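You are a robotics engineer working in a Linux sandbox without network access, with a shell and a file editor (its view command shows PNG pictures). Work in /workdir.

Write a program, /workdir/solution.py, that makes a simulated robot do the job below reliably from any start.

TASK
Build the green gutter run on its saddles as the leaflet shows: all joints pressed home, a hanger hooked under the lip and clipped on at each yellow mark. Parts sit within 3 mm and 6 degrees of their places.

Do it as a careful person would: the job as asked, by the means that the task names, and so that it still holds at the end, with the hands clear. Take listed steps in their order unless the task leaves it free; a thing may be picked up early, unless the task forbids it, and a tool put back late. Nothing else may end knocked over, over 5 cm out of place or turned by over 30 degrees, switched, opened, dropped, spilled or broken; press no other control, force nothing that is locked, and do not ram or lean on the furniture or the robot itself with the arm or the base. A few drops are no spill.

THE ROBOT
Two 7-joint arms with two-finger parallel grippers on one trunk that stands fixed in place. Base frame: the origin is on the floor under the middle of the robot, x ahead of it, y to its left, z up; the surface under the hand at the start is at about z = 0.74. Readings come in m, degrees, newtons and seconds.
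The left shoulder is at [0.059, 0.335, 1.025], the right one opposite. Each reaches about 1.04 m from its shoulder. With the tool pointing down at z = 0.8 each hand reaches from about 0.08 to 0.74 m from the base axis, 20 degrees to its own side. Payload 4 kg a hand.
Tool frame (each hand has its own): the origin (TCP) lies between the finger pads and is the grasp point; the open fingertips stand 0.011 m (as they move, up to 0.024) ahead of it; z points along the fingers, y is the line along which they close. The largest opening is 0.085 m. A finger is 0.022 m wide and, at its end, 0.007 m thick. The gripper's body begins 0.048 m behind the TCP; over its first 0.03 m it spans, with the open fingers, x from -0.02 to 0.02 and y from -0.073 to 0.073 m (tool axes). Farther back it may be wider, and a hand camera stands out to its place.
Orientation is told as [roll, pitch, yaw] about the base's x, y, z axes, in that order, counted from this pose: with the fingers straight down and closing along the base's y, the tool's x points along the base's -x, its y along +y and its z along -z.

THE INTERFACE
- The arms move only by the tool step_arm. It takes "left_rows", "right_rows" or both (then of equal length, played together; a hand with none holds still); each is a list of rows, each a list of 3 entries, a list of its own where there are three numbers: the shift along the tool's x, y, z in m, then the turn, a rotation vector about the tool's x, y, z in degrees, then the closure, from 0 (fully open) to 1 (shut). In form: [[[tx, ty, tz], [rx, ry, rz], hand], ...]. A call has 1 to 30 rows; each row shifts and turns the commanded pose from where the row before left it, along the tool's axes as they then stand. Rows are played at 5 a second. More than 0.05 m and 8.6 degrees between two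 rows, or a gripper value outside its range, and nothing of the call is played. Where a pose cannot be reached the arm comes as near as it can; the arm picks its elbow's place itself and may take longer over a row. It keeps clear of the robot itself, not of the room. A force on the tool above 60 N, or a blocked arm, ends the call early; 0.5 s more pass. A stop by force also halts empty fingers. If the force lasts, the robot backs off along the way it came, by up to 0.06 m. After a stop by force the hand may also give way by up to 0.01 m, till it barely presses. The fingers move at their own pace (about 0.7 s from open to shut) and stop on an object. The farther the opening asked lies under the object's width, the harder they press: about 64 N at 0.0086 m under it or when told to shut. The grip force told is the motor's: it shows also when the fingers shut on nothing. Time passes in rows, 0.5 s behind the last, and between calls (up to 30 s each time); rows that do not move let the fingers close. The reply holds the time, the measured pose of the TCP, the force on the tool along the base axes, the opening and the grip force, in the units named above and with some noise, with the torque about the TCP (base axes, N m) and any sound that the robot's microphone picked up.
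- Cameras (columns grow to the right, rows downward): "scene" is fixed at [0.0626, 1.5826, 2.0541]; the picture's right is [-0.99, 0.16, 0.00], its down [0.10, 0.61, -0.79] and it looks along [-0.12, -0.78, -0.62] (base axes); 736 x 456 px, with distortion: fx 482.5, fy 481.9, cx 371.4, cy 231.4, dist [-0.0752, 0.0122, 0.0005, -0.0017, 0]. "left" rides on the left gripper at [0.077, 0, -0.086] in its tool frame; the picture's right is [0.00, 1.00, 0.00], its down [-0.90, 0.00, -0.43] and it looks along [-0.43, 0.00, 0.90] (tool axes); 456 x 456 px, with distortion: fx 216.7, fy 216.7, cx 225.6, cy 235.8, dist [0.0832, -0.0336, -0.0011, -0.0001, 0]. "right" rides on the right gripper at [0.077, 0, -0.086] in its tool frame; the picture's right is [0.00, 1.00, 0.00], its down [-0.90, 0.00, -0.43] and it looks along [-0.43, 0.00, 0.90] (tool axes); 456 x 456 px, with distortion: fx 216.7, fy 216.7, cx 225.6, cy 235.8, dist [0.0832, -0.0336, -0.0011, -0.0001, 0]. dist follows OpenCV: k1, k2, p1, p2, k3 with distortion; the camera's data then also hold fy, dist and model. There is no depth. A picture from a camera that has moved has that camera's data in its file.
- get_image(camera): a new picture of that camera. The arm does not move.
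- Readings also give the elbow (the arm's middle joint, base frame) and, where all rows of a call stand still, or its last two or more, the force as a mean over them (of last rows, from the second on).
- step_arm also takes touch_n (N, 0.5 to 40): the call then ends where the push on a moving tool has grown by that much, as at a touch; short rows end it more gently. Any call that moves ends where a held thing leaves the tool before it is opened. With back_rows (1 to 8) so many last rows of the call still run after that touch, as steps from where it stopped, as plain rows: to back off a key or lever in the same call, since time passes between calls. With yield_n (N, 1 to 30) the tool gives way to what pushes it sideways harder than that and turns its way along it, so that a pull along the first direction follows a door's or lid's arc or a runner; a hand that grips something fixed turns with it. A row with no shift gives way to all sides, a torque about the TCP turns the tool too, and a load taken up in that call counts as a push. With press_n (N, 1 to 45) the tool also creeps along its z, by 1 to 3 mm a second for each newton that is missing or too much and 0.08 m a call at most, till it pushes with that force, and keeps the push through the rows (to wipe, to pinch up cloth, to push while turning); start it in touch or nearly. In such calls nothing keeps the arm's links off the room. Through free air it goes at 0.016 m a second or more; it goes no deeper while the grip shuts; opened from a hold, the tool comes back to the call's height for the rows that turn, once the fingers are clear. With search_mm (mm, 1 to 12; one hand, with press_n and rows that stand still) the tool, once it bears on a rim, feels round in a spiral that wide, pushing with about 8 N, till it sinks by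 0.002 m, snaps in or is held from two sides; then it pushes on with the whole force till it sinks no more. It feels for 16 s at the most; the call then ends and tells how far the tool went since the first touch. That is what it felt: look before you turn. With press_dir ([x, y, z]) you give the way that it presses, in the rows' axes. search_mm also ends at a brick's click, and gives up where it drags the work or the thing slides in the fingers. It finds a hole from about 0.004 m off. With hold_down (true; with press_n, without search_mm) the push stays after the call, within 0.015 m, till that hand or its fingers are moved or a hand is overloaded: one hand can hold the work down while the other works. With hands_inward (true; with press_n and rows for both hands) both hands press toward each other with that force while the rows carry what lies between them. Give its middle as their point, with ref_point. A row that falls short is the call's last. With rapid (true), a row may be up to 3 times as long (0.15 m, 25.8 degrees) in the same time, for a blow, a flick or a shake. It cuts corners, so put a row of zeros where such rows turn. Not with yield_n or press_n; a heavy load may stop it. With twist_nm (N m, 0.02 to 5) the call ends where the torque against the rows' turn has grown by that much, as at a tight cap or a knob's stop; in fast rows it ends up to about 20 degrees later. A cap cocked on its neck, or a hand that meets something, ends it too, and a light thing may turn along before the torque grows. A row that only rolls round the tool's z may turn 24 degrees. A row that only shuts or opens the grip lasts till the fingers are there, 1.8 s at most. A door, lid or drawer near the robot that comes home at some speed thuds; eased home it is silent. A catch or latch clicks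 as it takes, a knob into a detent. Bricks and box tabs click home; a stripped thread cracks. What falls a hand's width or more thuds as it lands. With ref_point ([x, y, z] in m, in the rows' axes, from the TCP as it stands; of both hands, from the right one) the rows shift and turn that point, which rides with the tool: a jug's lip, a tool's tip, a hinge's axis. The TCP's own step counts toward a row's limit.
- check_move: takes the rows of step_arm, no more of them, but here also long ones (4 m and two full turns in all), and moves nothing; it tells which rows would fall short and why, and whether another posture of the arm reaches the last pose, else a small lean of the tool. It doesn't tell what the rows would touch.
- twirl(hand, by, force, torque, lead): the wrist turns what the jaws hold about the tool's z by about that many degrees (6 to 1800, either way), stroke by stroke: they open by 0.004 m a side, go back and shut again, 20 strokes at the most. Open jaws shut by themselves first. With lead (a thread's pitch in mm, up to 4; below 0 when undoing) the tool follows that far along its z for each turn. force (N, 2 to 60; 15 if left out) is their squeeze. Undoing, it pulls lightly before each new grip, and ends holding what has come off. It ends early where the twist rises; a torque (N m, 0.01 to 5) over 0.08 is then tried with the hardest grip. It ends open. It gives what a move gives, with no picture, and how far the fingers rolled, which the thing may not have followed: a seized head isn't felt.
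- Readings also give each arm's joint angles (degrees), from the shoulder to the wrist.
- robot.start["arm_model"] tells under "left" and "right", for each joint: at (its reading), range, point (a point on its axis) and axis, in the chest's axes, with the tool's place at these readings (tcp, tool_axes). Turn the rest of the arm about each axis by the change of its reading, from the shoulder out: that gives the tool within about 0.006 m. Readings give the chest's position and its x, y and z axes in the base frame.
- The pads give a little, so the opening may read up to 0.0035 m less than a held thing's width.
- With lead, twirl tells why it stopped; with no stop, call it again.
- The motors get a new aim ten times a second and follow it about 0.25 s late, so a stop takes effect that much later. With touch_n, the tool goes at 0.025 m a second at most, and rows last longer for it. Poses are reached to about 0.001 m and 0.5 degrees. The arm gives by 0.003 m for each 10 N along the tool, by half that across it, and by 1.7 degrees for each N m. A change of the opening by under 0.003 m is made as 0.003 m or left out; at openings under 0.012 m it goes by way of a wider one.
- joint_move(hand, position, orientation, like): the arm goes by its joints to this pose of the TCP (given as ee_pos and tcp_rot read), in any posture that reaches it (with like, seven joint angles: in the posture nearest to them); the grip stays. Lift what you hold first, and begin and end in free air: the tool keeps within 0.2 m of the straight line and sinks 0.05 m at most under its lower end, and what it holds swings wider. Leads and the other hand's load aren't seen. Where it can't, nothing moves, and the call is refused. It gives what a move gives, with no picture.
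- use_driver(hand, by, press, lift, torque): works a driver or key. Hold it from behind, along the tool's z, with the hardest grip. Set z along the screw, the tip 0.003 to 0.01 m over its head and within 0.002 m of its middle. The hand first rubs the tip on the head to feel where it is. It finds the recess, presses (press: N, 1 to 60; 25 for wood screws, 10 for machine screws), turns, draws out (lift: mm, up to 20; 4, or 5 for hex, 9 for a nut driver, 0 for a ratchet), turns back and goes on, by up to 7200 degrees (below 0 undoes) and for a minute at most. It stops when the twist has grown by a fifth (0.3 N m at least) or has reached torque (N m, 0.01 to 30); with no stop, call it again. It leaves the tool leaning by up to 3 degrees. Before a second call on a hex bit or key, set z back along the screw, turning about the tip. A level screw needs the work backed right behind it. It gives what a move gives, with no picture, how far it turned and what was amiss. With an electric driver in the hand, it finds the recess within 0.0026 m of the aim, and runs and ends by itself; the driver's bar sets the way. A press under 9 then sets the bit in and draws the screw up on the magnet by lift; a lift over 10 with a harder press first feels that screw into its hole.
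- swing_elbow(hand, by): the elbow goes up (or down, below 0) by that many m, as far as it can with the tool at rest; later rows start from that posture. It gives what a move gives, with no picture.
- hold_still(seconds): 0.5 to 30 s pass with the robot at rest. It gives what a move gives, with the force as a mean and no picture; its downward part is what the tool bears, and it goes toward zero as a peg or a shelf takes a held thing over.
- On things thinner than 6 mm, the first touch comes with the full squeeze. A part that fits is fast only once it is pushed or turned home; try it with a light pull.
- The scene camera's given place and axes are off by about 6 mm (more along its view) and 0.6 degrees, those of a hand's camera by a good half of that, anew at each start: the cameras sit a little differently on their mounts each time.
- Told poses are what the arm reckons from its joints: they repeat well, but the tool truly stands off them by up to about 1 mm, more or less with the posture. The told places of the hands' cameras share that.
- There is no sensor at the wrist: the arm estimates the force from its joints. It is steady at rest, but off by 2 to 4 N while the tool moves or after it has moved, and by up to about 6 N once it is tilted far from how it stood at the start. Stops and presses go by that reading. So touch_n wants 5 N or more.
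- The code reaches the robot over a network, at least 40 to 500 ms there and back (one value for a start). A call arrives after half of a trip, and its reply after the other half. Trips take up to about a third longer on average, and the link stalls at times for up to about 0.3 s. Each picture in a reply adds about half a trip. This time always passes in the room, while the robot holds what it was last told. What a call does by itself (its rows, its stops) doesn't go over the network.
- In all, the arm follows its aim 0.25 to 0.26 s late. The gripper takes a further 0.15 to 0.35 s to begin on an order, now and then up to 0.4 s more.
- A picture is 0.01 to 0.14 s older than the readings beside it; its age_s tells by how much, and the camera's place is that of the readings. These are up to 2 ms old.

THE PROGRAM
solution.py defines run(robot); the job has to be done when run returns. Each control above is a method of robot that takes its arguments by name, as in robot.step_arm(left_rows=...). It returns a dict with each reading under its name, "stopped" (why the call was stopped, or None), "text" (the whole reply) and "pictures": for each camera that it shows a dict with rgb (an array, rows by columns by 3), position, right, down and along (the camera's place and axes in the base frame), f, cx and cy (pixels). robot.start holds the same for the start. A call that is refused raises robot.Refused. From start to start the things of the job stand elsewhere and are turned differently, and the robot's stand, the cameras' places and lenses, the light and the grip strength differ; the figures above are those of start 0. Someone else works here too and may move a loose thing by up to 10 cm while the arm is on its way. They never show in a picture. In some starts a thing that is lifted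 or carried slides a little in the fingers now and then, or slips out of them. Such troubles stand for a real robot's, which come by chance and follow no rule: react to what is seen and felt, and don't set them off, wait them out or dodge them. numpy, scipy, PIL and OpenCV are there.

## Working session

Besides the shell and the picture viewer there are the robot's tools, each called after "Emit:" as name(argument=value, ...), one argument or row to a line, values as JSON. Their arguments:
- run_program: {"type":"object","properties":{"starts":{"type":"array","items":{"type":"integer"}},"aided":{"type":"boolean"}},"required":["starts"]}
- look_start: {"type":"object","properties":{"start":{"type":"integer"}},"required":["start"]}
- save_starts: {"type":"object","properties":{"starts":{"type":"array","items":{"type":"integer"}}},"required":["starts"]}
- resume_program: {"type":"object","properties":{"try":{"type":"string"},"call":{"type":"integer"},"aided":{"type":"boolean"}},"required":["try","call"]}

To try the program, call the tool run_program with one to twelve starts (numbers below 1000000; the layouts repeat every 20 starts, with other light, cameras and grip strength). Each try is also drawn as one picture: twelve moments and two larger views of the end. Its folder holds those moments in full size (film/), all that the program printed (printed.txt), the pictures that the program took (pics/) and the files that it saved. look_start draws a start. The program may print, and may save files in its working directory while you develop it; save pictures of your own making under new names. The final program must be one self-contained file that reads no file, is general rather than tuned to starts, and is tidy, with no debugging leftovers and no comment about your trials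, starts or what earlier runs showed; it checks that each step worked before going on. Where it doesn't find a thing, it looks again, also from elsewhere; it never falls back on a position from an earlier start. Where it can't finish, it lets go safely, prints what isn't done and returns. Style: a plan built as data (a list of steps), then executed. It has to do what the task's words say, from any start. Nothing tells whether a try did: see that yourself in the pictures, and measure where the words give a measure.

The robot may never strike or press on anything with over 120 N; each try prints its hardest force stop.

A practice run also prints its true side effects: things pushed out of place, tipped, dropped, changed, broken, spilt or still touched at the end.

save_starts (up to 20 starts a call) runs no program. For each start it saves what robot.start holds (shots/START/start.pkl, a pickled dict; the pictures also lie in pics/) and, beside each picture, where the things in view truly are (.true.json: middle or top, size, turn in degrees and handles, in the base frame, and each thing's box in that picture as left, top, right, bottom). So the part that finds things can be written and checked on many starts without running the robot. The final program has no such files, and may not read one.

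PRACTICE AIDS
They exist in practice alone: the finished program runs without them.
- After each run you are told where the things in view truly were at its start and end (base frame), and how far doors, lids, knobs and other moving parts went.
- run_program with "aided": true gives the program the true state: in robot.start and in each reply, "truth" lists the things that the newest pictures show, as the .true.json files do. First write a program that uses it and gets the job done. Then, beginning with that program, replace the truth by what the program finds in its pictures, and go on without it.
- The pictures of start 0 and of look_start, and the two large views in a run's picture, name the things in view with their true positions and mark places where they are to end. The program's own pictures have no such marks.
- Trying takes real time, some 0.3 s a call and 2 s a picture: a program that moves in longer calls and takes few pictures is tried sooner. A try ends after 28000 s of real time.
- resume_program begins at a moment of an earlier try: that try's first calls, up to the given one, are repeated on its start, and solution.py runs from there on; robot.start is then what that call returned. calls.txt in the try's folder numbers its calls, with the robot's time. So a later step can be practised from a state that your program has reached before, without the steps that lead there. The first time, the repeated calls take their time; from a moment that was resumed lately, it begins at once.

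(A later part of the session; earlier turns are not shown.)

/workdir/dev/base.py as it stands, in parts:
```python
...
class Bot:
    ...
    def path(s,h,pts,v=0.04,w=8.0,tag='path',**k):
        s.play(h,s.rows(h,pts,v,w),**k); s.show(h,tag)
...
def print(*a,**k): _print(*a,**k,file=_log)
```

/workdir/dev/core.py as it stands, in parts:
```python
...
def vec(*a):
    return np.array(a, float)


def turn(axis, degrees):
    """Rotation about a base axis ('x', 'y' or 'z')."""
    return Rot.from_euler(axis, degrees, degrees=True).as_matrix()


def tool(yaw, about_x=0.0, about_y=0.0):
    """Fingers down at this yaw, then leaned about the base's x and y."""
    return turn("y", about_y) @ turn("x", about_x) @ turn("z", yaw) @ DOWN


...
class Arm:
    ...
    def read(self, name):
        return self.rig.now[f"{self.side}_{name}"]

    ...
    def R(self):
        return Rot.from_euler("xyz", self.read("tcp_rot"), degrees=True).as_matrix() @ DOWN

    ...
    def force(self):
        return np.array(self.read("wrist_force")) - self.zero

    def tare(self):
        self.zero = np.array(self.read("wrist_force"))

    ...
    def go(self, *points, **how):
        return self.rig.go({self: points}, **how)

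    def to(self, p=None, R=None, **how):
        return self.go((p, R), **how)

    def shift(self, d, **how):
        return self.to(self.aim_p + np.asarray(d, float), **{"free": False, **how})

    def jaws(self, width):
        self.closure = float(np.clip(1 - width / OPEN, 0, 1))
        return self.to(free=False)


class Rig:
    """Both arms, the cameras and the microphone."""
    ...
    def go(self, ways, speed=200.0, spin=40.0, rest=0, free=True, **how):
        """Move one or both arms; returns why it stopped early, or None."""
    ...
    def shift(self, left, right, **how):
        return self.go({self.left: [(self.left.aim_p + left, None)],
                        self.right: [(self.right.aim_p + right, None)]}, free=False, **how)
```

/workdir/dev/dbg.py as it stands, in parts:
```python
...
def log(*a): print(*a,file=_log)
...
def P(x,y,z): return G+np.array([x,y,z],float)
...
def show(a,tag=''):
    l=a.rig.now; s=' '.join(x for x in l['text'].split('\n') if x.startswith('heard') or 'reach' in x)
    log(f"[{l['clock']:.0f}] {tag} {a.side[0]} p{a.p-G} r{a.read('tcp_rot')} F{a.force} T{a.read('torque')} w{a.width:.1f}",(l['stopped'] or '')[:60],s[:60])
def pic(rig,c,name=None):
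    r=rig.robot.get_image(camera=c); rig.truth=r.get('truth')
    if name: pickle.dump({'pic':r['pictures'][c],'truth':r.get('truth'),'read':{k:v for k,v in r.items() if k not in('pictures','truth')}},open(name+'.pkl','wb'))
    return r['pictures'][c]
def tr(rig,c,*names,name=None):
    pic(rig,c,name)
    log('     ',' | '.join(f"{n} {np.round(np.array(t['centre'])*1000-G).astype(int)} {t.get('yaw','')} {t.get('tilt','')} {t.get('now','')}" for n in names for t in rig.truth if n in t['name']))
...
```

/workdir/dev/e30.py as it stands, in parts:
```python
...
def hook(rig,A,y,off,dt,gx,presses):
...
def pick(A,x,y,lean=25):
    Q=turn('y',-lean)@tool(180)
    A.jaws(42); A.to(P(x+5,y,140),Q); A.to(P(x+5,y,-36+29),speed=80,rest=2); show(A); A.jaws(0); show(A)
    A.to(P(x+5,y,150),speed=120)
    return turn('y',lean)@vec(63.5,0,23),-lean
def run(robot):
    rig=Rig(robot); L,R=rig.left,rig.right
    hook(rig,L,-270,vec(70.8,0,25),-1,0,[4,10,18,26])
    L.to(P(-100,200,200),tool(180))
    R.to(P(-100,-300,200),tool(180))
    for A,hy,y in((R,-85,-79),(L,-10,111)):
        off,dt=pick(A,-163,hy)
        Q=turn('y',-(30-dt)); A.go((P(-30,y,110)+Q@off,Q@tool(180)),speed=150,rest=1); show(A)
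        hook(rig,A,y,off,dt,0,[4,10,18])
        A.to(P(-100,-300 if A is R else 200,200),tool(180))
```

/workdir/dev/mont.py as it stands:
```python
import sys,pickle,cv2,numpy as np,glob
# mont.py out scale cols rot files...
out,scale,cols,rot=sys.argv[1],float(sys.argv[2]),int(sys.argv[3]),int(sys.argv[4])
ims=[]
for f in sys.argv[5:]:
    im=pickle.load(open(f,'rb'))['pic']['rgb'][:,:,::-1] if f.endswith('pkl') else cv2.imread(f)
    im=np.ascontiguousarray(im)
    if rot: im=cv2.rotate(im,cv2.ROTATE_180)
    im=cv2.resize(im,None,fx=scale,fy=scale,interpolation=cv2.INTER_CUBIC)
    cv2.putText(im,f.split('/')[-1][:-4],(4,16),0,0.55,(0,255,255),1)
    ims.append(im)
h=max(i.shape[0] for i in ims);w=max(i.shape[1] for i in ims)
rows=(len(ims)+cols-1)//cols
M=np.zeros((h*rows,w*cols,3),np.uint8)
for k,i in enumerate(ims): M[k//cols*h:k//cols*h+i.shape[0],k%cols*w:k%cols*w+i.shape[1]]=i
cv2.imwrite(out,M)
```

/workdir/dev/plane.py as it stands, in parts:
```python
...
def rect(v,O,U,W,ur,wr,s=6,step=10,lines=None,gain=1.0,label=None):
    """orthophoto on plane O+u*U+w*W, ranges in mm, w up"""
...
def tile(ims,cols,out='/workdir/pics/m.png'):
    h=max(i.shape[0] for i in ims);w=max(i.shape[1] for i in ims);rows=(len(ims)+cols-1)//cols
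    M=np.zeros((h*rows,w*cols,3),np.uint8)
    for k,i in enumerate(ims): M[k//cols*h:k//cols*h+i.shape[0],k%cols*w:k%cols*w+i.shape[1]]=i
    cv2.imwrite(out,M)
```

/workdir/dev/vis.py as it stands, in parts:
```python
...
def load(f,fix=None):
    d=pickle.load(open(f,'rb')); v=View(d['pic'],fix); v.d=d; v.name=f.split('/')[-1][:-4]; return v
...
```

```bash
cd /workdir
python3 - <<'EOF'
import pickle,numpy as np
d=pickle.load(open('shots/7/start.pkl','rb'))
for s in ('left','right'):
    m=d['arm_model'][s]; print(s, m.keys() if isinstance(m,dict) else type(m))
    for k,v in m.items():
        if isinstance(v,list) and isinstance(v[0],dict):
            for j in v: print('  ',j)
        else: print(k,v)
for i in range(20):
    d=pickle.load(open(f'shots/{i}/start.pkl','rb'))
    print(i,d['chest position'],np.round(d['chest axes'][0],3),d['left_ee_pos'],d['left_tcp_rot'],d['right_ee_pos'],d['left_joint angles'][6],d['right_joint angles'][6])
EOF
cat runs/042_start7/calls.txt | sed -n 136,151p
```

```text
left dict_keys(['at', 'range', 'point', 'axis', 'slides', 'tcp', 'tool_axes'])
at [11.09, 16.86, 28.62, 81.9, -8.04, 83.27, -162.59]
range [[-175.0, 175.0], [-126.0, 126.0], [-175.0, 175.0], [2.0, 145.0], [-175.0, 175.0], [-117.0, 117.0], [-175.0, 175.0]]
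point [[0.06, 0.33, -0.1284], [0.061, 0.3353, 0.0], [0.1221, 0.3298, 0.2013], [0.1838, 0.312, 0.4018], [0.3831, 0.368, 0.3765], [0.4835, 0.3993, 0.3641], [0.4836, 0.3992, 0.1966]]
axis [[0.0, 0.0, -1.0], [0.1923, 0.9813, 0.0], [0.2846, -0.0558, 0.957], [-0.281, 0.9496, 0.1389], [0.9475, 0.2975, -0.1171], [-0.2996, 0.9541, 0.0], [0.0, 0.0, -1.0]]
slides [False, False, False, False, False, False, False]
tcp [0.4836, 0.3992, 0.0546]
tool_axes [[-1.0, -0.0005, 0.0], [-0.0005, 1.0, 0.0], [0.0, 0.0, -1.0]]
right dict_keys(['at', 'range', 'point', 'axis', 'slides', 'tcp', 'tool_axes'])
at [22.51, 23.67, -17.76, 71.46, 7.08, 85.92, 140.6]
range [[-175.0, 175.0], [-126.0, 126.0], [-175.0, 175.0], [2.0, 145.0], [-175.0, 175.0], [-117.0, 117.0], [-175.0, 175.0]]
point [[0.06, -0.33, -0.1284], [0.0621, -0.335, 0.0], [0.1425, -0.3085, 0.1927], [0.2166, -0.2713, 0.3861], [0.3734, -0.1345, 0.372], [0.4549, -0.0673, 0.3645], [0.4548, -0.0672, 0.197]]
axis [[0.0, 0.0, 1.0], [-0.3828, 0.9238, 0.0], [-0.371, -0.1537, -0.9158], [-0.6227, 0.7728, 0.1225], [-0.7711, -0.6327, 0.0714], [-0.6343, 0.7731, -0.0004], [0.0, 0.0005, 1.0]]
slides [False, False, False, False, False, False, False]
tcp [0.4548, -0.0673, 0.055]
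tool_axes [[-1.0, 0.0005, 0.0], [0.0005, 1.0, -0.0004], [0.0, -0.0005, -1.0]]
0 [-0.0001, -0.0, 1.0249] [1. 0. 0.] [0.4298, 0.165, 1.1294] [0.0, 0.0, 0.1] [0.4704, -0.2723, 1.0797] 145.0 138.6
1 [-0.0, 0.0001, 1.0248] [1. 0. 0.] [0.4144, 0.1981, 1.1142] [0.0, 0.2, 0.1] [0.4373, -0.1435, 1.0801] 152.0 142.1
2 [-0.0, -0.0002, 1.0247] [1. 0. 0.] [0.4253, 0.1742, 1.1199] [0.0, 0.0, 0.0] [0.4492, -0.3071, 1.1077] 139.2 143.3
3 [0.0, -0.0001, 1.0247] [1. 0. 0.] [0.4414, 0.1272, 1.0937] [0.0, 0.0, 0.0] [0.416, -0.196, 1.1063] 143.6 142.6
4 [0.0001, -0.0001, 1.0249] [1. 0. 0.] [0.411, 0.2068, 1.1158] [0.1, -0.1, 0.0] [0.4195, -0.1881, 1.0721] 135.8 137.2
5 [-0.0, -0.0001, 1.0247] [1. 0. 0.] [0.3983, 0.2297, 1.1039] [0.0, 0.0, 0.2] [0.364, -0.0944, 1.1632] 160.8 142.5
6 [-0.0001, 0.0002, 1.0248] [1. 0. 0.] [0.4246, 0.1786, 1.1114] [0.1, -0.1, 0.3] [0.4626, -0.2852, 1.0721] 139.4 140.9
7 [-0.0001, 0.0001, 1.0247] [1. 0. 0.] [0.4833, 0.3993, 1.0795] [0.0, 0.0, 0.0] [0.4548, -0.0671, 1.0799] -162.6 140.6
8 [0.0001, -0.0001, 1.0248] [1. 0. 0.] [0.4537, 0.0741, 1.1122] [0.0, 0.0, 0.0] [0.3775, -0.2626, 1.1239] 141.9 131.1
9 [0.0002, -0.0002, 1.0249] [1. 0. 0.] [0.4131, 0.2024, 1.1478] [0.0, 0.0, 0.0] [0.3632, -0.099, 1.1596] 151.7 141.9
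10 [-0.0002, 0.0001, 1.0247] [1. 0. 0.] [0.4347, 0.1491, 1.1248] [0.0, 0.0, 0.0] [0.4177, -0.192, 1.1388] 143.8 147.6
11 [0.0, 0.0, 1.0248] [1. 0. 0.] [0.4336, 0.1517, 1.0936] [0.1, 0.0, -0.1] [0.4802, -0.2554, 1.0844] 137.7 143.1
12 [0.0001, 0.0001, 1.025] [1. 0. 0.] [0.443, 0.1221, 1.0632] [0.0, 0.0, 0.0] [0.396, -0.2341, 1.0996] 140.2 145.0
13 [-0.0, 0.0001, 1.0247] [1. 0. 0.] [0.4073, 0.2134, 1.0964] [0.1, 0.0, 0.1] [0.4738, -0.265, 1.0746] 141.7 144.9
14 [-0.0, -0.0001, 1.0248] [1. 0. 0.] [0.4447, 0.1171, 1.1171] [0.0, 0.0, 0.0] [0.4297, -0.1639, 1.0961] 143.7 143.5
15 [0.0001, -0.0001, 1.0248] [1. 0. 0.] [0.4031, 0.2212, 1.0973] [0.0, 0.0, 0.0] [0.4426, -0.1252, 1.0779] 141.2 142.4
16 [-0.0, -0.0001, 1.0248] [1. 0. 0.] [0.4511, 0.0895, 1.0607] [0.0, 0.0, 0.1] [0.4768, -0.261, 1.0614] 141.1 146.5
17 [-0.0001, -0.0, 1.0248] [1. 0. 0.] [0.4276, 0.1697, 1.0678] [0.0, 0.0, 0.0] [0.4084, -0.2117, 1.1214] 140.4 144.7
18 [-0.0, -0.0002, 1.0249] [1. 0. 0.] [0.4129, 0.2033, 1.1248] [0.0, 0.0, 0.1] [0.3607, -0.1062, 1.1523] 153.0 142.8
19 [0.0001, -0.0002, 1.0247] [1. 0. 0.] [0.4401, 0.1324, 1.1071] [-0.1, 0.0, 0.0] [0.4137, -0.2009, 1.1406] 144.7 149.5
136 254.0 s get_image
137 255.4 s step_arm
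138 255.4 s get_image
139 257.4 s step_arm
140 258.6 s step_arm
141 259.6 s step_arm
142 259.6 s get_image
143 261.8 s step_arm
144 263.3 s step_arm
145 265.6 s step_arm
146 270.5 s step_arm
147 271.8 s step_arm
148 273.0 s step_arm
149 275.4 s step_arm
150 276.5 s step_arm
151 276.6 s get_image
```

```bash
cd /workdir; python3 - <<'EOF'
s=open('/workdir/dev/e30.py').read()
i=s.index("def run(robot)")
s=s[:i]+'''def run(robot):
    rig=Rig(robot); L,R=rig.left,rig.right
    off,dt=pick(L,-163,-10,10); y=110
    Q=turn('y',-(30-dt)); L.go((P(-30,y,110)+Q@off,Q@tool(180)),speed=150,rest=1); show(L)
    hook(rig,L,y,off,dt,2,[18])
    L.jaws(85); L.to(P(-100,60,200),tool(180))
    R.to(P(-100,-170,260),tool(90,50)); pic(rig,'right','g1'); L.jaws(0); pic(rig,'right','g2'); L.jaws(85); L.to(None,tool(270)); pic(rig,'right','g3'); L.jaws(0); pic(rig,'right','g4')
    R.to(P(-100,-300,200),tool(180)); L.jaws(75)
    L.to(P(-166,64,120),tool(180,0,-10)); tr(rig,'left','outlet','long',name='o0')
    L.to(P(-166,64,-36+33+8),speed=80,rest=1); L.jaws(50); show(L)
    L.to(P(-166,64,150)); L.go((P(25,15,150),None),rest=1); L.to(P(25,15,55),speed=80,rest=1); tr(rig,'left','outlet','long',name='o1'); L.tare()
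    L.to(P(25,15,20),speed=20,free=False,rest=1); show(L); tr(rig,'left','outlet','long',name='o2')
    L.jaws(66); L.to(P(25,15,45),tool(180)); L.jaws(44); tr(rig,'left','outlet','long',name='o3'); L.tare()
    for z in (30,22,16,10,4,-2,-8):
        L.to(P(25,15,z),speed=20,free=False,rest=1); show(L,z)
        if rig.sounds: break
    L.to(P(25,15,150),speed=80); show(L); tr(rig,'left','outlet','long',name='o4')
'''
open('/workdir/dev/e31.py','w').write(s)
EOF
cat dev/core.py dev/dbg.py dev/e31.py > solution.py;  python3 dev/mont.py pics/m.png 1.4 3 0 runs/004_start7/{w_s,w_top,o_s2}.pkl
```

```text
(no output)
```

Emit:
resume_program(
  try="042_start7",
  call=143,
  aided=true,
)

```text
start 7: the program ran to its end; ended at 334 s after 49 calls; force stops 0; side effects: none; picture: runs/043_start7/film.png
truly, at the start (base frame, m): long green gutter middle [0.52, 0.25, 0.833], turned -90.0 degrees; hidden hanger middle [0.357, 0.24, 0.773], turned -90.0 degrees; hidden hanger middle [0.357, 0.165, 0.773], turned -90.0 degrees; hidden hanger middle [0.357, 0.09, 0.773], turned -90.0 degrees; wire leaf strainer middle [0.346, 0.547, 0.789], turned 92.0 degrees; green slip joiner middle [0.357, -0.006, 0.799], turned 0.0 degrees; short green gutter middle [0.357, -0.18, 0.797], turned 0.0 degrees; green left-hand end cap middle [0.522, 0.518, 0.8], turned -180.0 degrees; green right-hand end cap middle [0.522, -0.215, 0.8], turned 0.0 degrees; drop outlet middle [0.354, 0.314, 0.768], turned 157.0 degrees; clip middle [0.42, 0.09, 0.774], turned to -6.0 degrees (shut -6.0, open 25.0); gutter kit board middle [0.45, 0.15, 0.768], turned -90.0 degrees; orange crew t-shirt middle [0.783, -0.152, 0.784], its own corners (two of the hem, then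 the upper outer ends) [[0.877, -0.144, 0.743], [0.773, -0.171, 0.742], [0.864, -0.023, 0.752], [0.852, -0.212, 0.741]], the middle of its top edge [0.673, -0.12, 0.744], 12% lying open
truly, at the end (base frame, m): long green gutter middle [0.523, 0.245, 0.833], turned -90.0 degrees; hidden hanger middle [0.525, 0.359, 0.87], turned -90.0 degrees; hidden hanger middle [0.526, 0.172, 0.87], turned -90.0 degrees; hidden hanger middle [0.525, -0.021, 0.87], turned -90.0 degrees; wire leaf strainer middle [0.346, 0.547, 0.789], turned 92.0 degrees; green slip joiner middle [0.523, 0.084, 0.831], turned 0.0 degrees; short green gutter middle [0.523, -0.012, 0.833], turned 0.0 degrees; green left-hand end cap middle [0.522, 0.517, 0.8], turned -180.0 degrees; green right-hand end cap middle [0.573, -0.215, 0.8], turned -1.0 degrees; drop outlet middle [0.544, 0.265, 0.777], turned 158.0 degrees; gutter kit board middle [0.45, 0.15, 0.768], turned -90.0 degrees; gutter leaflet middle [0.871, 0.326, 0.873], turned -101.0 degrees; orange crew t-shirt middle [0.783, -0.152, 0.784], its own corners (two of the hem, then the upper outer ends) [[0.877, -0.144, 0.743], [0.773, -0.171, 0.742], [0.864, -0.023, 0.752], [0.852, -0.212, 0.741]], the middle of its top edge [0.673, -0.12, 0.744], 12% lying open
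truly, parts that move: clip turns from -6 (shut) to 25 (open) degrees: -6 at the start, -6 to 2.3 on the way, -2.3 at the end; clip turns from -6 (shut) to 25 (open) degrees: -6 at the start, -6 to -6 on the way, -6 at the end; clip turns from -6 (shut) to 25 (open) degrees: -1.4 at the start, -1.4 to -1.4 on the way, -1.4 at the end; clip turns from -6 (shut) to 25 (open) degrees: -3.7 at the start, -3.7 to -3.7 on the way, -3.7 at the end; clip turns from -6 (shut) to 25 (open) degrees: -1.4 at the start, -1.4 to -1.4 on the way, -1.4 at the end; clip turns from -6 (shut) to 25 (open) degrees: -4.4 at the start, -4.4 to -3.1 on the way, -3.1 at the end; clip turns from -6 (shut) to 25 (open) degrees: -3.6 at the start, -3.6 to -3.6 on the way, -3.6 at the end
```

```bash
cd /workdir; cat runs/043_start7/log.txt | cut -c1-150; python3 dev/mont.py pics/m.png 1.05 4 0 runs/004_start7/{w_s,w_top}.pkl runs/043_start7/{g1,g2,g3,g4,o1,o4}.pkl; tail -1 runs/043_start7/calls.txt
```

```text
[268]  l p[-158.8   -9.7   -6.7] r[0.1, 10.0, -179.6] F[ 0.  -1.5  1.2] T[0.21, 0.2, 0.03] w41.6  
[270]  l p[-158.7   -9.7   -6.5] r[0.1, 10.1, -179.6] F[-0.1 -1.5  1.2] T[0.23, 0.2, 0.02] w22.0  
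[274]  l p[ 13.6 110.5 161. ] r[0.2, 40.0, -179.6] F[ 0.3 -0.9 -1.9] T[0.18, -0.33, -0.03] w22.0  
[276]  l p[  9.4 110.1 114.6] r[0.1, 40.0, -179.7] F[0. 0. 0.] T[0.23, -0.28, 0.04] w22.0  
     hanger [ 10. 110. 105.] heel [-33.2 110.   62.8] tilt 30 gutter [ 3. -5. 45.] 0 clip -6.0 []
[65.9  0.  12.4] -10.0
[282]  l p[  9.7 109.4  91.3] r[-0.2, 9.8, 180.0] F[-4.4 -0.4  6.3] T[0.08, 0.07, 0.17] w22.0  
     hanger [  6. 109.  82.] heel [-52.5 109.   67. ] tilt 0 gutter [ 3. -5. 45.] 0 clip -3.7 []
[284] 18 l p[  9.9 109.5  90.2] r[-0.1, 10.0, 179.9] F[-13.6  -0.8  37.7] T[0.04, 0.51, 0.14] w22.0  
     hanger [  6. 110.  81.] heel [-52.5 110.   66. ] tilt 0 gutter [ 3. -5. 45.] 0 clip -4.4 []
[286]  l p[  9.9 109.5  90.6] r[-0.2, 9.9, 180.0] F[-5.8  0.1  7.8] T[0.07, 0.07, 0.15] w22.0  
     hanger [  5. 109.  82.] heel [-53.5 109.   67. ] tilt 0 gutter [ 3. -5. 45.] 0 clip -3.1 []
      outlet [-166   64  -20] 157.0 0  | long [ 3 -5 45] -90.0 0 
[315]  l p[-166.3   64.5    5.4] r[-0.1, 9.7, 179.9] F[-1.  -0.5  3.5] T[0.27, 0.05, 0.11] w57.2  
      outlet [25 15 30] 157.0 0  | long [ 3 -5 45] -90.0 0 
[323]  l p[24.8 15.4 23.6] r[0.0, 9.9, 179.8] F[-2.1  2.2  7.7] T[-0.04, 0.24, 0.12] w57.2  
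      outlet [25 15 -1] 157.0 0  | long [ 3 -5 45] -90.0 0 
      outlet [ 24  15 -10] 158.0 0  | long [ 3 -5 45] -90.0 0 
[328] 30 l p[24.5 15.4 29.8] r[0.0, 0.0, -179.8] F[ 0.1 -0.4  1.3] T[0.17, 0.11, 0.23] w44.0  
[330] 22 l p[25.4 15.3 28.4] r[0.0, 0.2, -179.8] F[-1.1  0.5 12.2] T[0.14, 0.26, 0.1] w44.4  
[331] 16 l p[25.5 15.  28. ] r[0.0, 0.3, -179.8] F[-4.3  0.8 22.9] T[0.17, 0.35, 0.12] w44.8  
[332] 10 l p[25.3 15.4 27.2] r[0.0, 0.3, -179.7] F[-7.7  1.6 33.3] T[0.37, 0.55, 0.14] w43.6  heard: snap
[334]  l p[24.8 15.3 57.5] r[0.0, -0.1, -179.7] F[1.6 0.5 0. ] T[0.17, 0.25, 0.16] w44.4 stopped in row 4 (left hand): the held thing left the tool;  
      outlet [ 24  15 -11] 158.0 0  | long [ 3 -5 45] -90.0 0 
192 333.6 s get_image
```

View /workdir/pics/m.png

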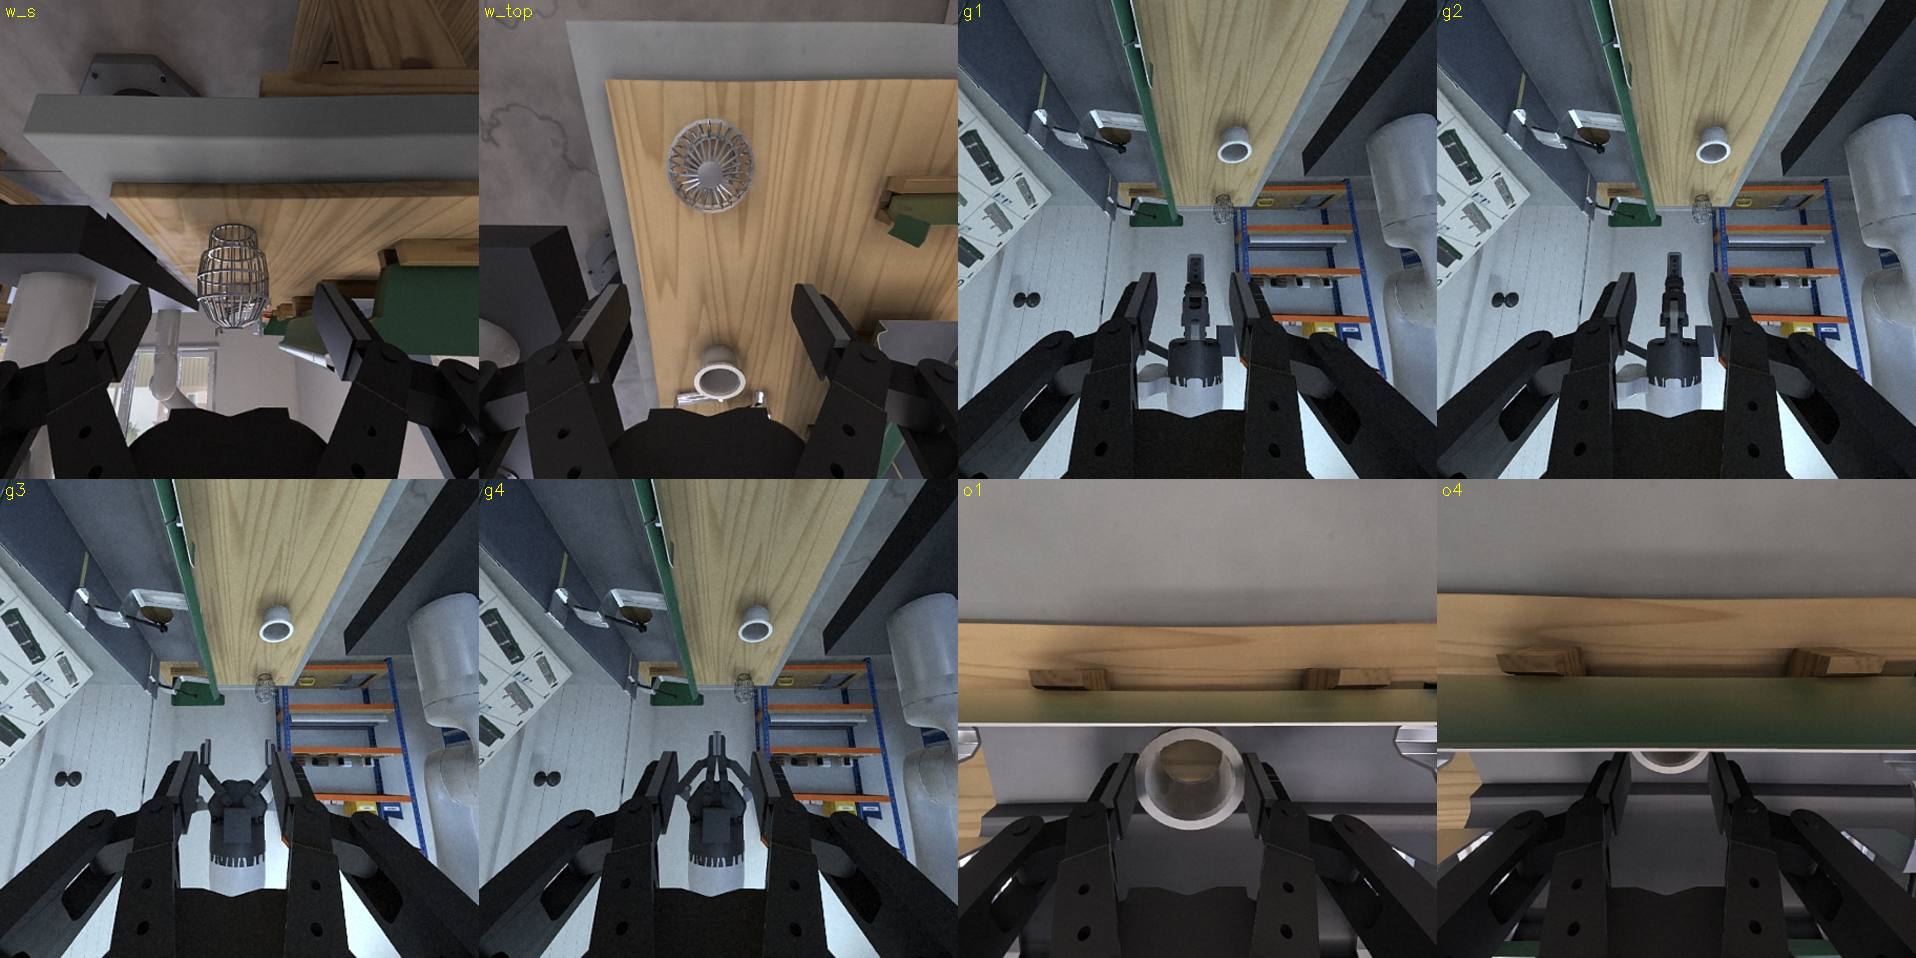

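```bash
cd /workdir; cat > /tmp/a.py <<'EOF'
import sys; sys.path.insert(0,'/workdir/dev')
from plane import *
import pickle
fx=pickle.load(open('/workdir/dev/fix7.pkl','rb'))
ims=[]
for n in ['g2','g3','g4']:
    v=load(f'/workdir/runs/043_start7/{n}.pkl',fx['right'])
    ims.append(rect(v,v.d['read']['left_ee_pos'],[1,0,0],[0,0,1],(-110,130),(-40,200),s=2.6,gain=2.0,step=20))
v=load('/workdir/runs/004_start7/w_s.pkl',fx['left']); print(v.p)
u=np.array([0.346,0.547,0.752])-v.p; u[2]=0; u/=np.linalg.norm(u)
ims.append(rect(v,[0.346,0.547,0.752],[u[1],-u[0],0],[0,0,1],(-45,45),(-15,90),s=6,gain=1.2))
tile(ims,2)
EOF
python3 /tmp/a.py
```

```text
Traceback (most recent call last):
  File "/tmp/a.py", line 8, in <module>
    ims.append(rect(v,v.d['read']['left_ee_pos'],[1,0,0],[0,0,1],(-110,130),(-40,200),s=2.6,gain=2.0,step=20))
                      ~~~~~~~~~~~^^^^^^^^^^^^^^^
KeyError: 'left_ee_pos'
```

View /workdir/pics/m.png

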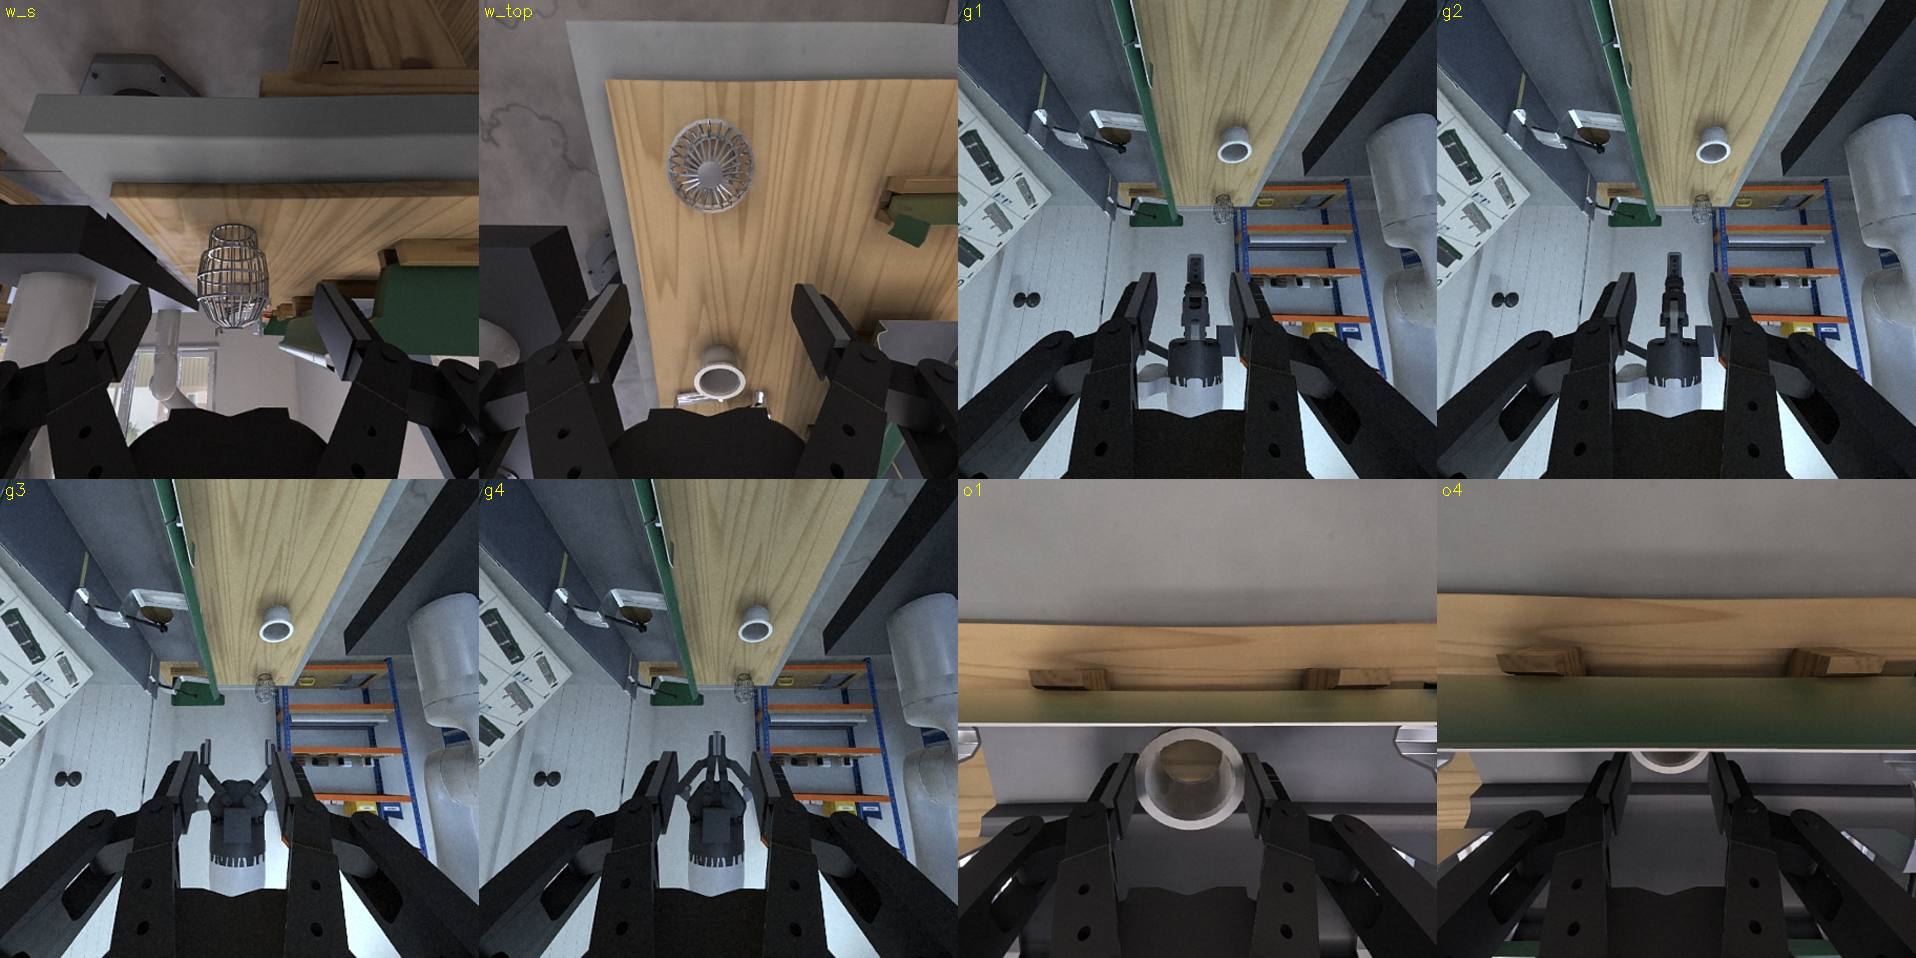

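```bash
cd /workdir; sed -i "s/v.d\['read'\]\['left_ee_pos'\]/[0.42,0.31,0.988]/" /tmp/a.py; python3 /tmp/a.py; python3 -c "
import pickle
d=pickle.load(open('/workdir/runs/043_start7/g2.pkl','rb')); print(d['read'], {k:v for k,v in d['pic'].items() if k!='rgb'})"
```

```text
[0.34807778 0.72348583 0.82920679]
{'stopped': None, 'text': 'taken', 'taken': ''} {'position': array([ 0.4203, -0.036 ,  1.0432]), 'right': array([-1.e+00, -2.e-04,  6.e-04]), 'down': array([5.000e-04, 2.522e-01, 9.677e-01]), 'along': array([-4.000e-04,  9.677e-01, -2.522e-01]), 'f': 216.7, 'cx': 225.6, 'cy': 235.8, 'fy': 216.7, 'dist': array([ 0.0832, -0.0336, -0.0011, -0.0001,  0.    ]), 'model': 'radial', 'age_s': 0.031}
```

View /workdir/pics/m.png

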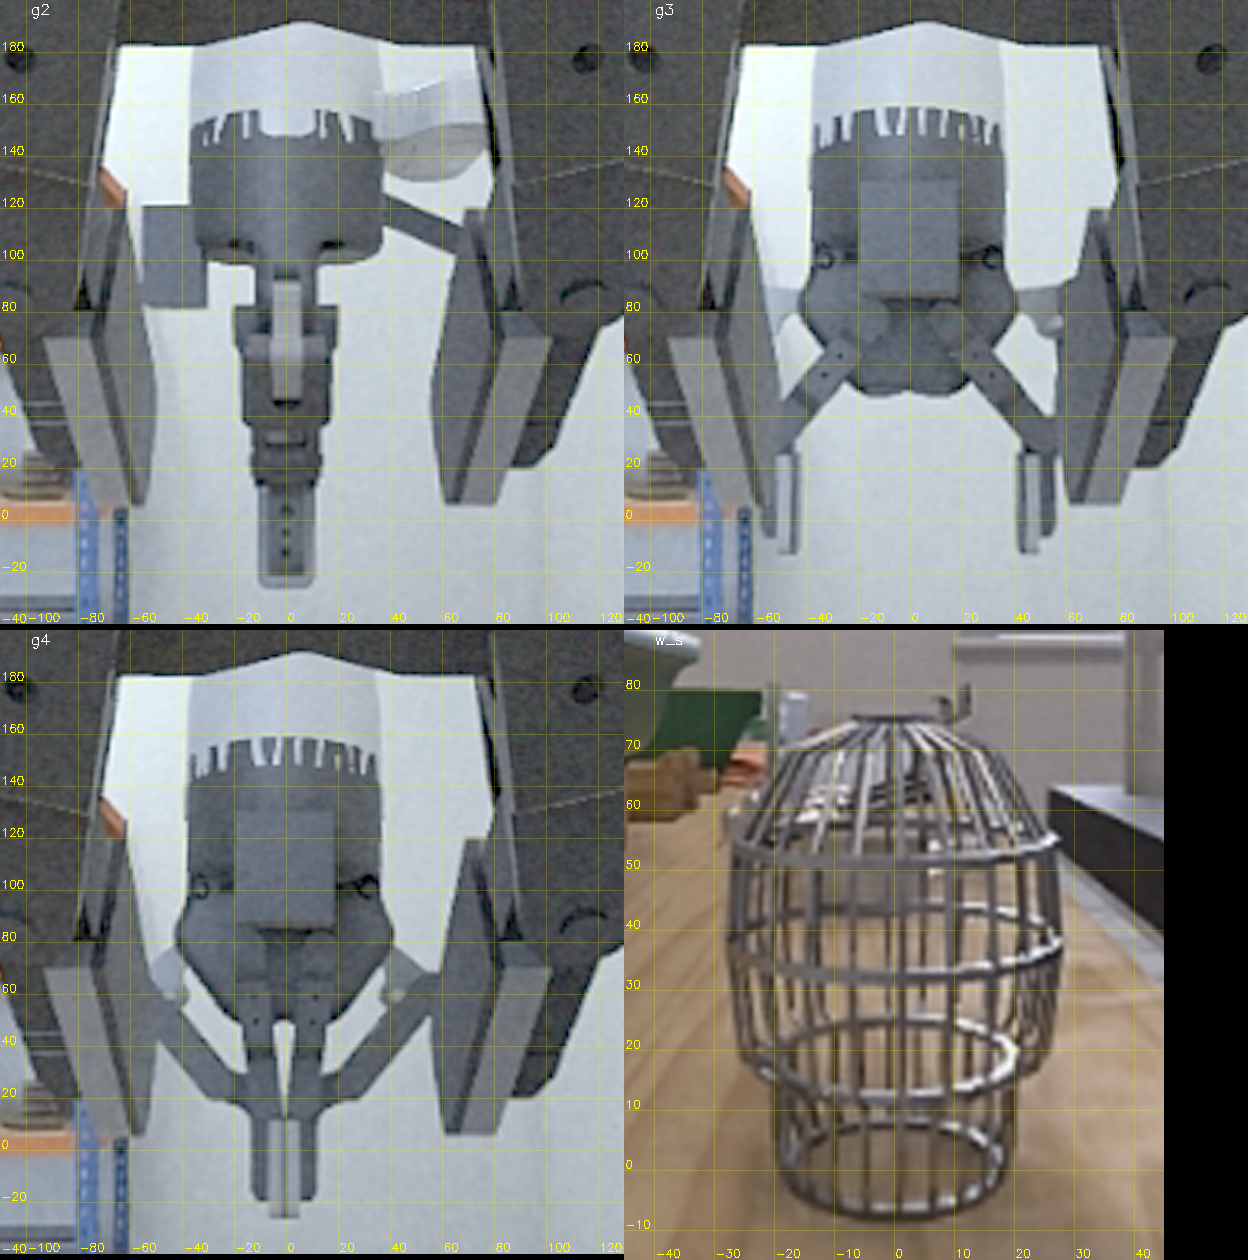

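```bash
cd /workdir
cat > dev/e32.py <<'EOF'

def squeeze(rig,top=48):
    L,R=rig.left,rig.right; n=len(rig.sounds)
    for i in range(14):
        fl,fr=L.force[1],-R.force[1]
        want=min(4+4*i,top); dl=np.clip((want-fl)*0.7,-3,4); dr=np.clip((want-fr)*0.7,-3,4)
        rig.shift(vec(0,-dl,0),vec(0,dr,0),speed=10,rest=2); show(L,i); show(R)
        if len(rig.sounds)>n or rig.now['stopped']: break
    rig.go({L:[(L.p,None)],R:[(R.p,None)]},speed=30,free=False,rest=2); show(L,'unl'); show(R)
def run(robot):
    rig=Rig(robot); L,R=rig.left,rig.right
    L.to(P(25,15,190)); L.jaws(75); L.to(P(-174,297,150),tool(180)); L.to(P(-174,297,-36+58),speed=80,rest=1); L.jaws(53); show(L); log(L.read('grasp_force'))
    L.to(P(-174,297,200)); L.go((P(24,15,200),None),rest=1); L.to(P(24,15,75),speed=80,rest=1); tr(rig,'left','strainer','outlet','long',name='o1'); L.tare()
    for z in (55,46,42,38,32,26,20,14):
        L.to(P(24,15,z),speed=20,free=False,rest=1); show(L,z); tr(rig,'left','strainer')
        if rig.sounds or L.force[2]>30: break
    L.to(L.p,free=False); L.jaws(70); L.to(P(24,15,190),speed=80); show(L); tr(rig,'left','strainer','outlet','long',name='o4')
    # left cap
    R.go((P(66,-335,160),tool(270))); R.jaws(16); R.to(P(66,-335,72),speed=80); R.jaws(0); show(R)
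    L.jaws(30); L.to(P(22,273,150),tool(180)); L.to(P(22,273,-36+64),speed=80,rest=1); L.jaws(0); show(L); tr(rig,'left','left-hand')
    L.to(P(22,273,61),speed=80); L.to(P(23,182,61),speed=80,rest=1); tr(rig,'left','left-hand','long',name='c1'); L.tare(); R.tare()
    L.to(P(23,157,61),speed=20,free=False,rest=1); show(L); show(R); tr(rig,'left','left-hand','long')
    squeeze(rig); tr(rig,'left','left-hand','long','hanger')
    R.jaws(16); R.shift(vec(0,0,90),speed=100)
    R.jaws(30); R.to(P(53+20,-465-6,150),tool(180)); R.to(P(73,-471,-36+64),speed=80,rest=1); R.jaws(0); show(R); tr(rig,'right','right-hand')
    R.to(P(73,-471,61),speed=80); R.to(P(23,-385,61),speed=80,rest=1); tr(rig,'right','right-hand','short',name='c2'); L.tare(); R.tare()
    R.to(P(23,-360,61),speed=20,free=False,rest=1); show(L); show(R); tr(rig,'right','right-hand','short')
    squeeze(rig); tr(rig,'right','right-hand','short','hanger')
    rig.shift(vec(-2,5,0),vec(-2,5,0),speed=10,rest=2); show(L); show(R)
    L.jaws(16); R.jaws(16); rig.shift(vec(0,0,100),vec(0,0,100),speed=100); show(L); show(R)
EOF
cat dev/core.py dev/dbg.py dev/e32.py > solution.py
```

```text
(no output)
```

Emit:
resume_program(
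  try="043_start7",
  call=192,
  aided=true,
)

```text
start 7: the program ran to its end; ended at 435 s after 69 calls; force stops 0; side effects: none; picture: runs/044_start7/film.png
truly, at the start (base frame, m): long green gutter middle [0.52, 0.25, 0.833], turned -90.0 degrees; hidden hanger middle [0.357, 0.24, 0.773], turned -90.0 degrees; hidden hanger middle [0.357, 0.165, 0.773], turned -90.0 degrees; hidden hanger middle [0.357, 0.09, 0.773], turned -90.0 degrees; wire leaf strainer middle [0.346, 0.547, 0.789], turned 92.0 degrees; green slip joiner middle [0.357, -0.006, 0.799], turned 0.0 degrees; short green gutter middle [0.357, -0.18, 0.797], turned 0.0 degrees; green left-hand end cap middle [0.522, 0.518, 0.8], turned -180.0 degrees; green right-hand end cap middle [0.522, -0.215, 0.8], turned 0.0 degrees; drop outlet middle [0.354, 0.314, 0.768], turned 157.0 degrees; clip middle [0.42, 0.09, 0.774], turned to -6.0 degrees (shut -6.0, open 25.0); gutter kit board middle [0.45, 0.15, 0.768], turned -90.0 degrees; orange crew t-shirt middle [0.783, -0.152, 0.784], its own corners (two of the hem, then the upper outer ends) [[0.877, -0.144, 0.743], [0.773, -0.171, 0.742], [0.864, -0.023, 0.752], [0.852, -0.212, 0.741]], the middle of its top edge [0.673, -0.12, 0.744], 12% lying open
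truly, at the end (base frame, m): long green gutter middle [0.521, 0.247, 0.833], turned -90.0 degrees; hidden hanger middle [0.523, 0.356, 0.87], turned -90.0 degrees; hidden hanger middle [0.524, 0.174, 0.871], turned -90.0 degrees; hidden hanger middle [0.524, -0.019, 0.87], turned -90.0 degrees; wire leaf strainer middle [0.542, 0.266, 0.81], turned 97.0 degrees; green slip joiner middle [0.521, 0.086, 0.831], turned 0.0 degrees; short green gutter middle [0.521, -0.01, 0.833], turned 0.0 degrees; green left-hand end cap middle [0.52, 0.403, 0.831], turned -180.0 degrees; green right-hand end cap middle [0.525, -0.154, 0.771], turned 3.0 degrees; drop outlet middle [0.542, 0.267, 0.777], turned 158.0 degrees; clip middle [0.587, 0.356, 0.871], turned to -3.6 degrees (shut -6.0, open 25.0); clip middle [0.588, -0.019, 0.871], turned to -1.5 degrees (shut -6.0, open 25.0); orange crew t-shirt middle [0.783, -0.152, 0.784], its own corners (two of the hem, then the upper outer ends) [[0.877, -0.144, 0.743], [0.773, -0.171, 0.742], [0.864, -0.023, 0.752], [0.852, -0.212, 0.741]], the middle of its top edge [0.673, -0.12, 0.744], 12% lying open; gutter kit board middle [0.45, 0.15, 0.768], turned -90.0 degrees; gutter leaflet middle [0.871, 0.326, 0.873], turned -101.0 degrees; folded crew t-shirt middle [0.649, -0.464, 0.769], turned -89.0 degrees
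truly, parts that move: clip turns from -6 (shut) to 25 (open) degrees: -6 at the start, -6 to -1.8 on the way, -3.6 at the end; clip turns from -6 (shut) to 25 (open) degrees: -3.8 at the start, -3.9 to -3.8 on the way, -3.9 at the end; clip turns from -6 (shut) to 25 (open) degrees: -3.4 at the start, -3.7 to -3.4 on the way, -3.7 at the end; clip turns from -6 (shut) to 25 (open) degrees: -3.6 at the start, -3.6 to -3.6 on the way, -3.6 at the end; clip turns from -6 (shut) to 25 (open) degrees: -3.7 at the start, -3.7 to -3.7 on the way, -3.7 at the end; clip turns from -6 (shut) to 25 (open) degrees: -3.6 at the start, -3.6 to -3.6 on the way, -3.6 at the end; clip turns from -6 (shut) to 25 (open) degrees: -1.5 at the start, -1.5 to -1.5 on the way, -1.5 at the end
```

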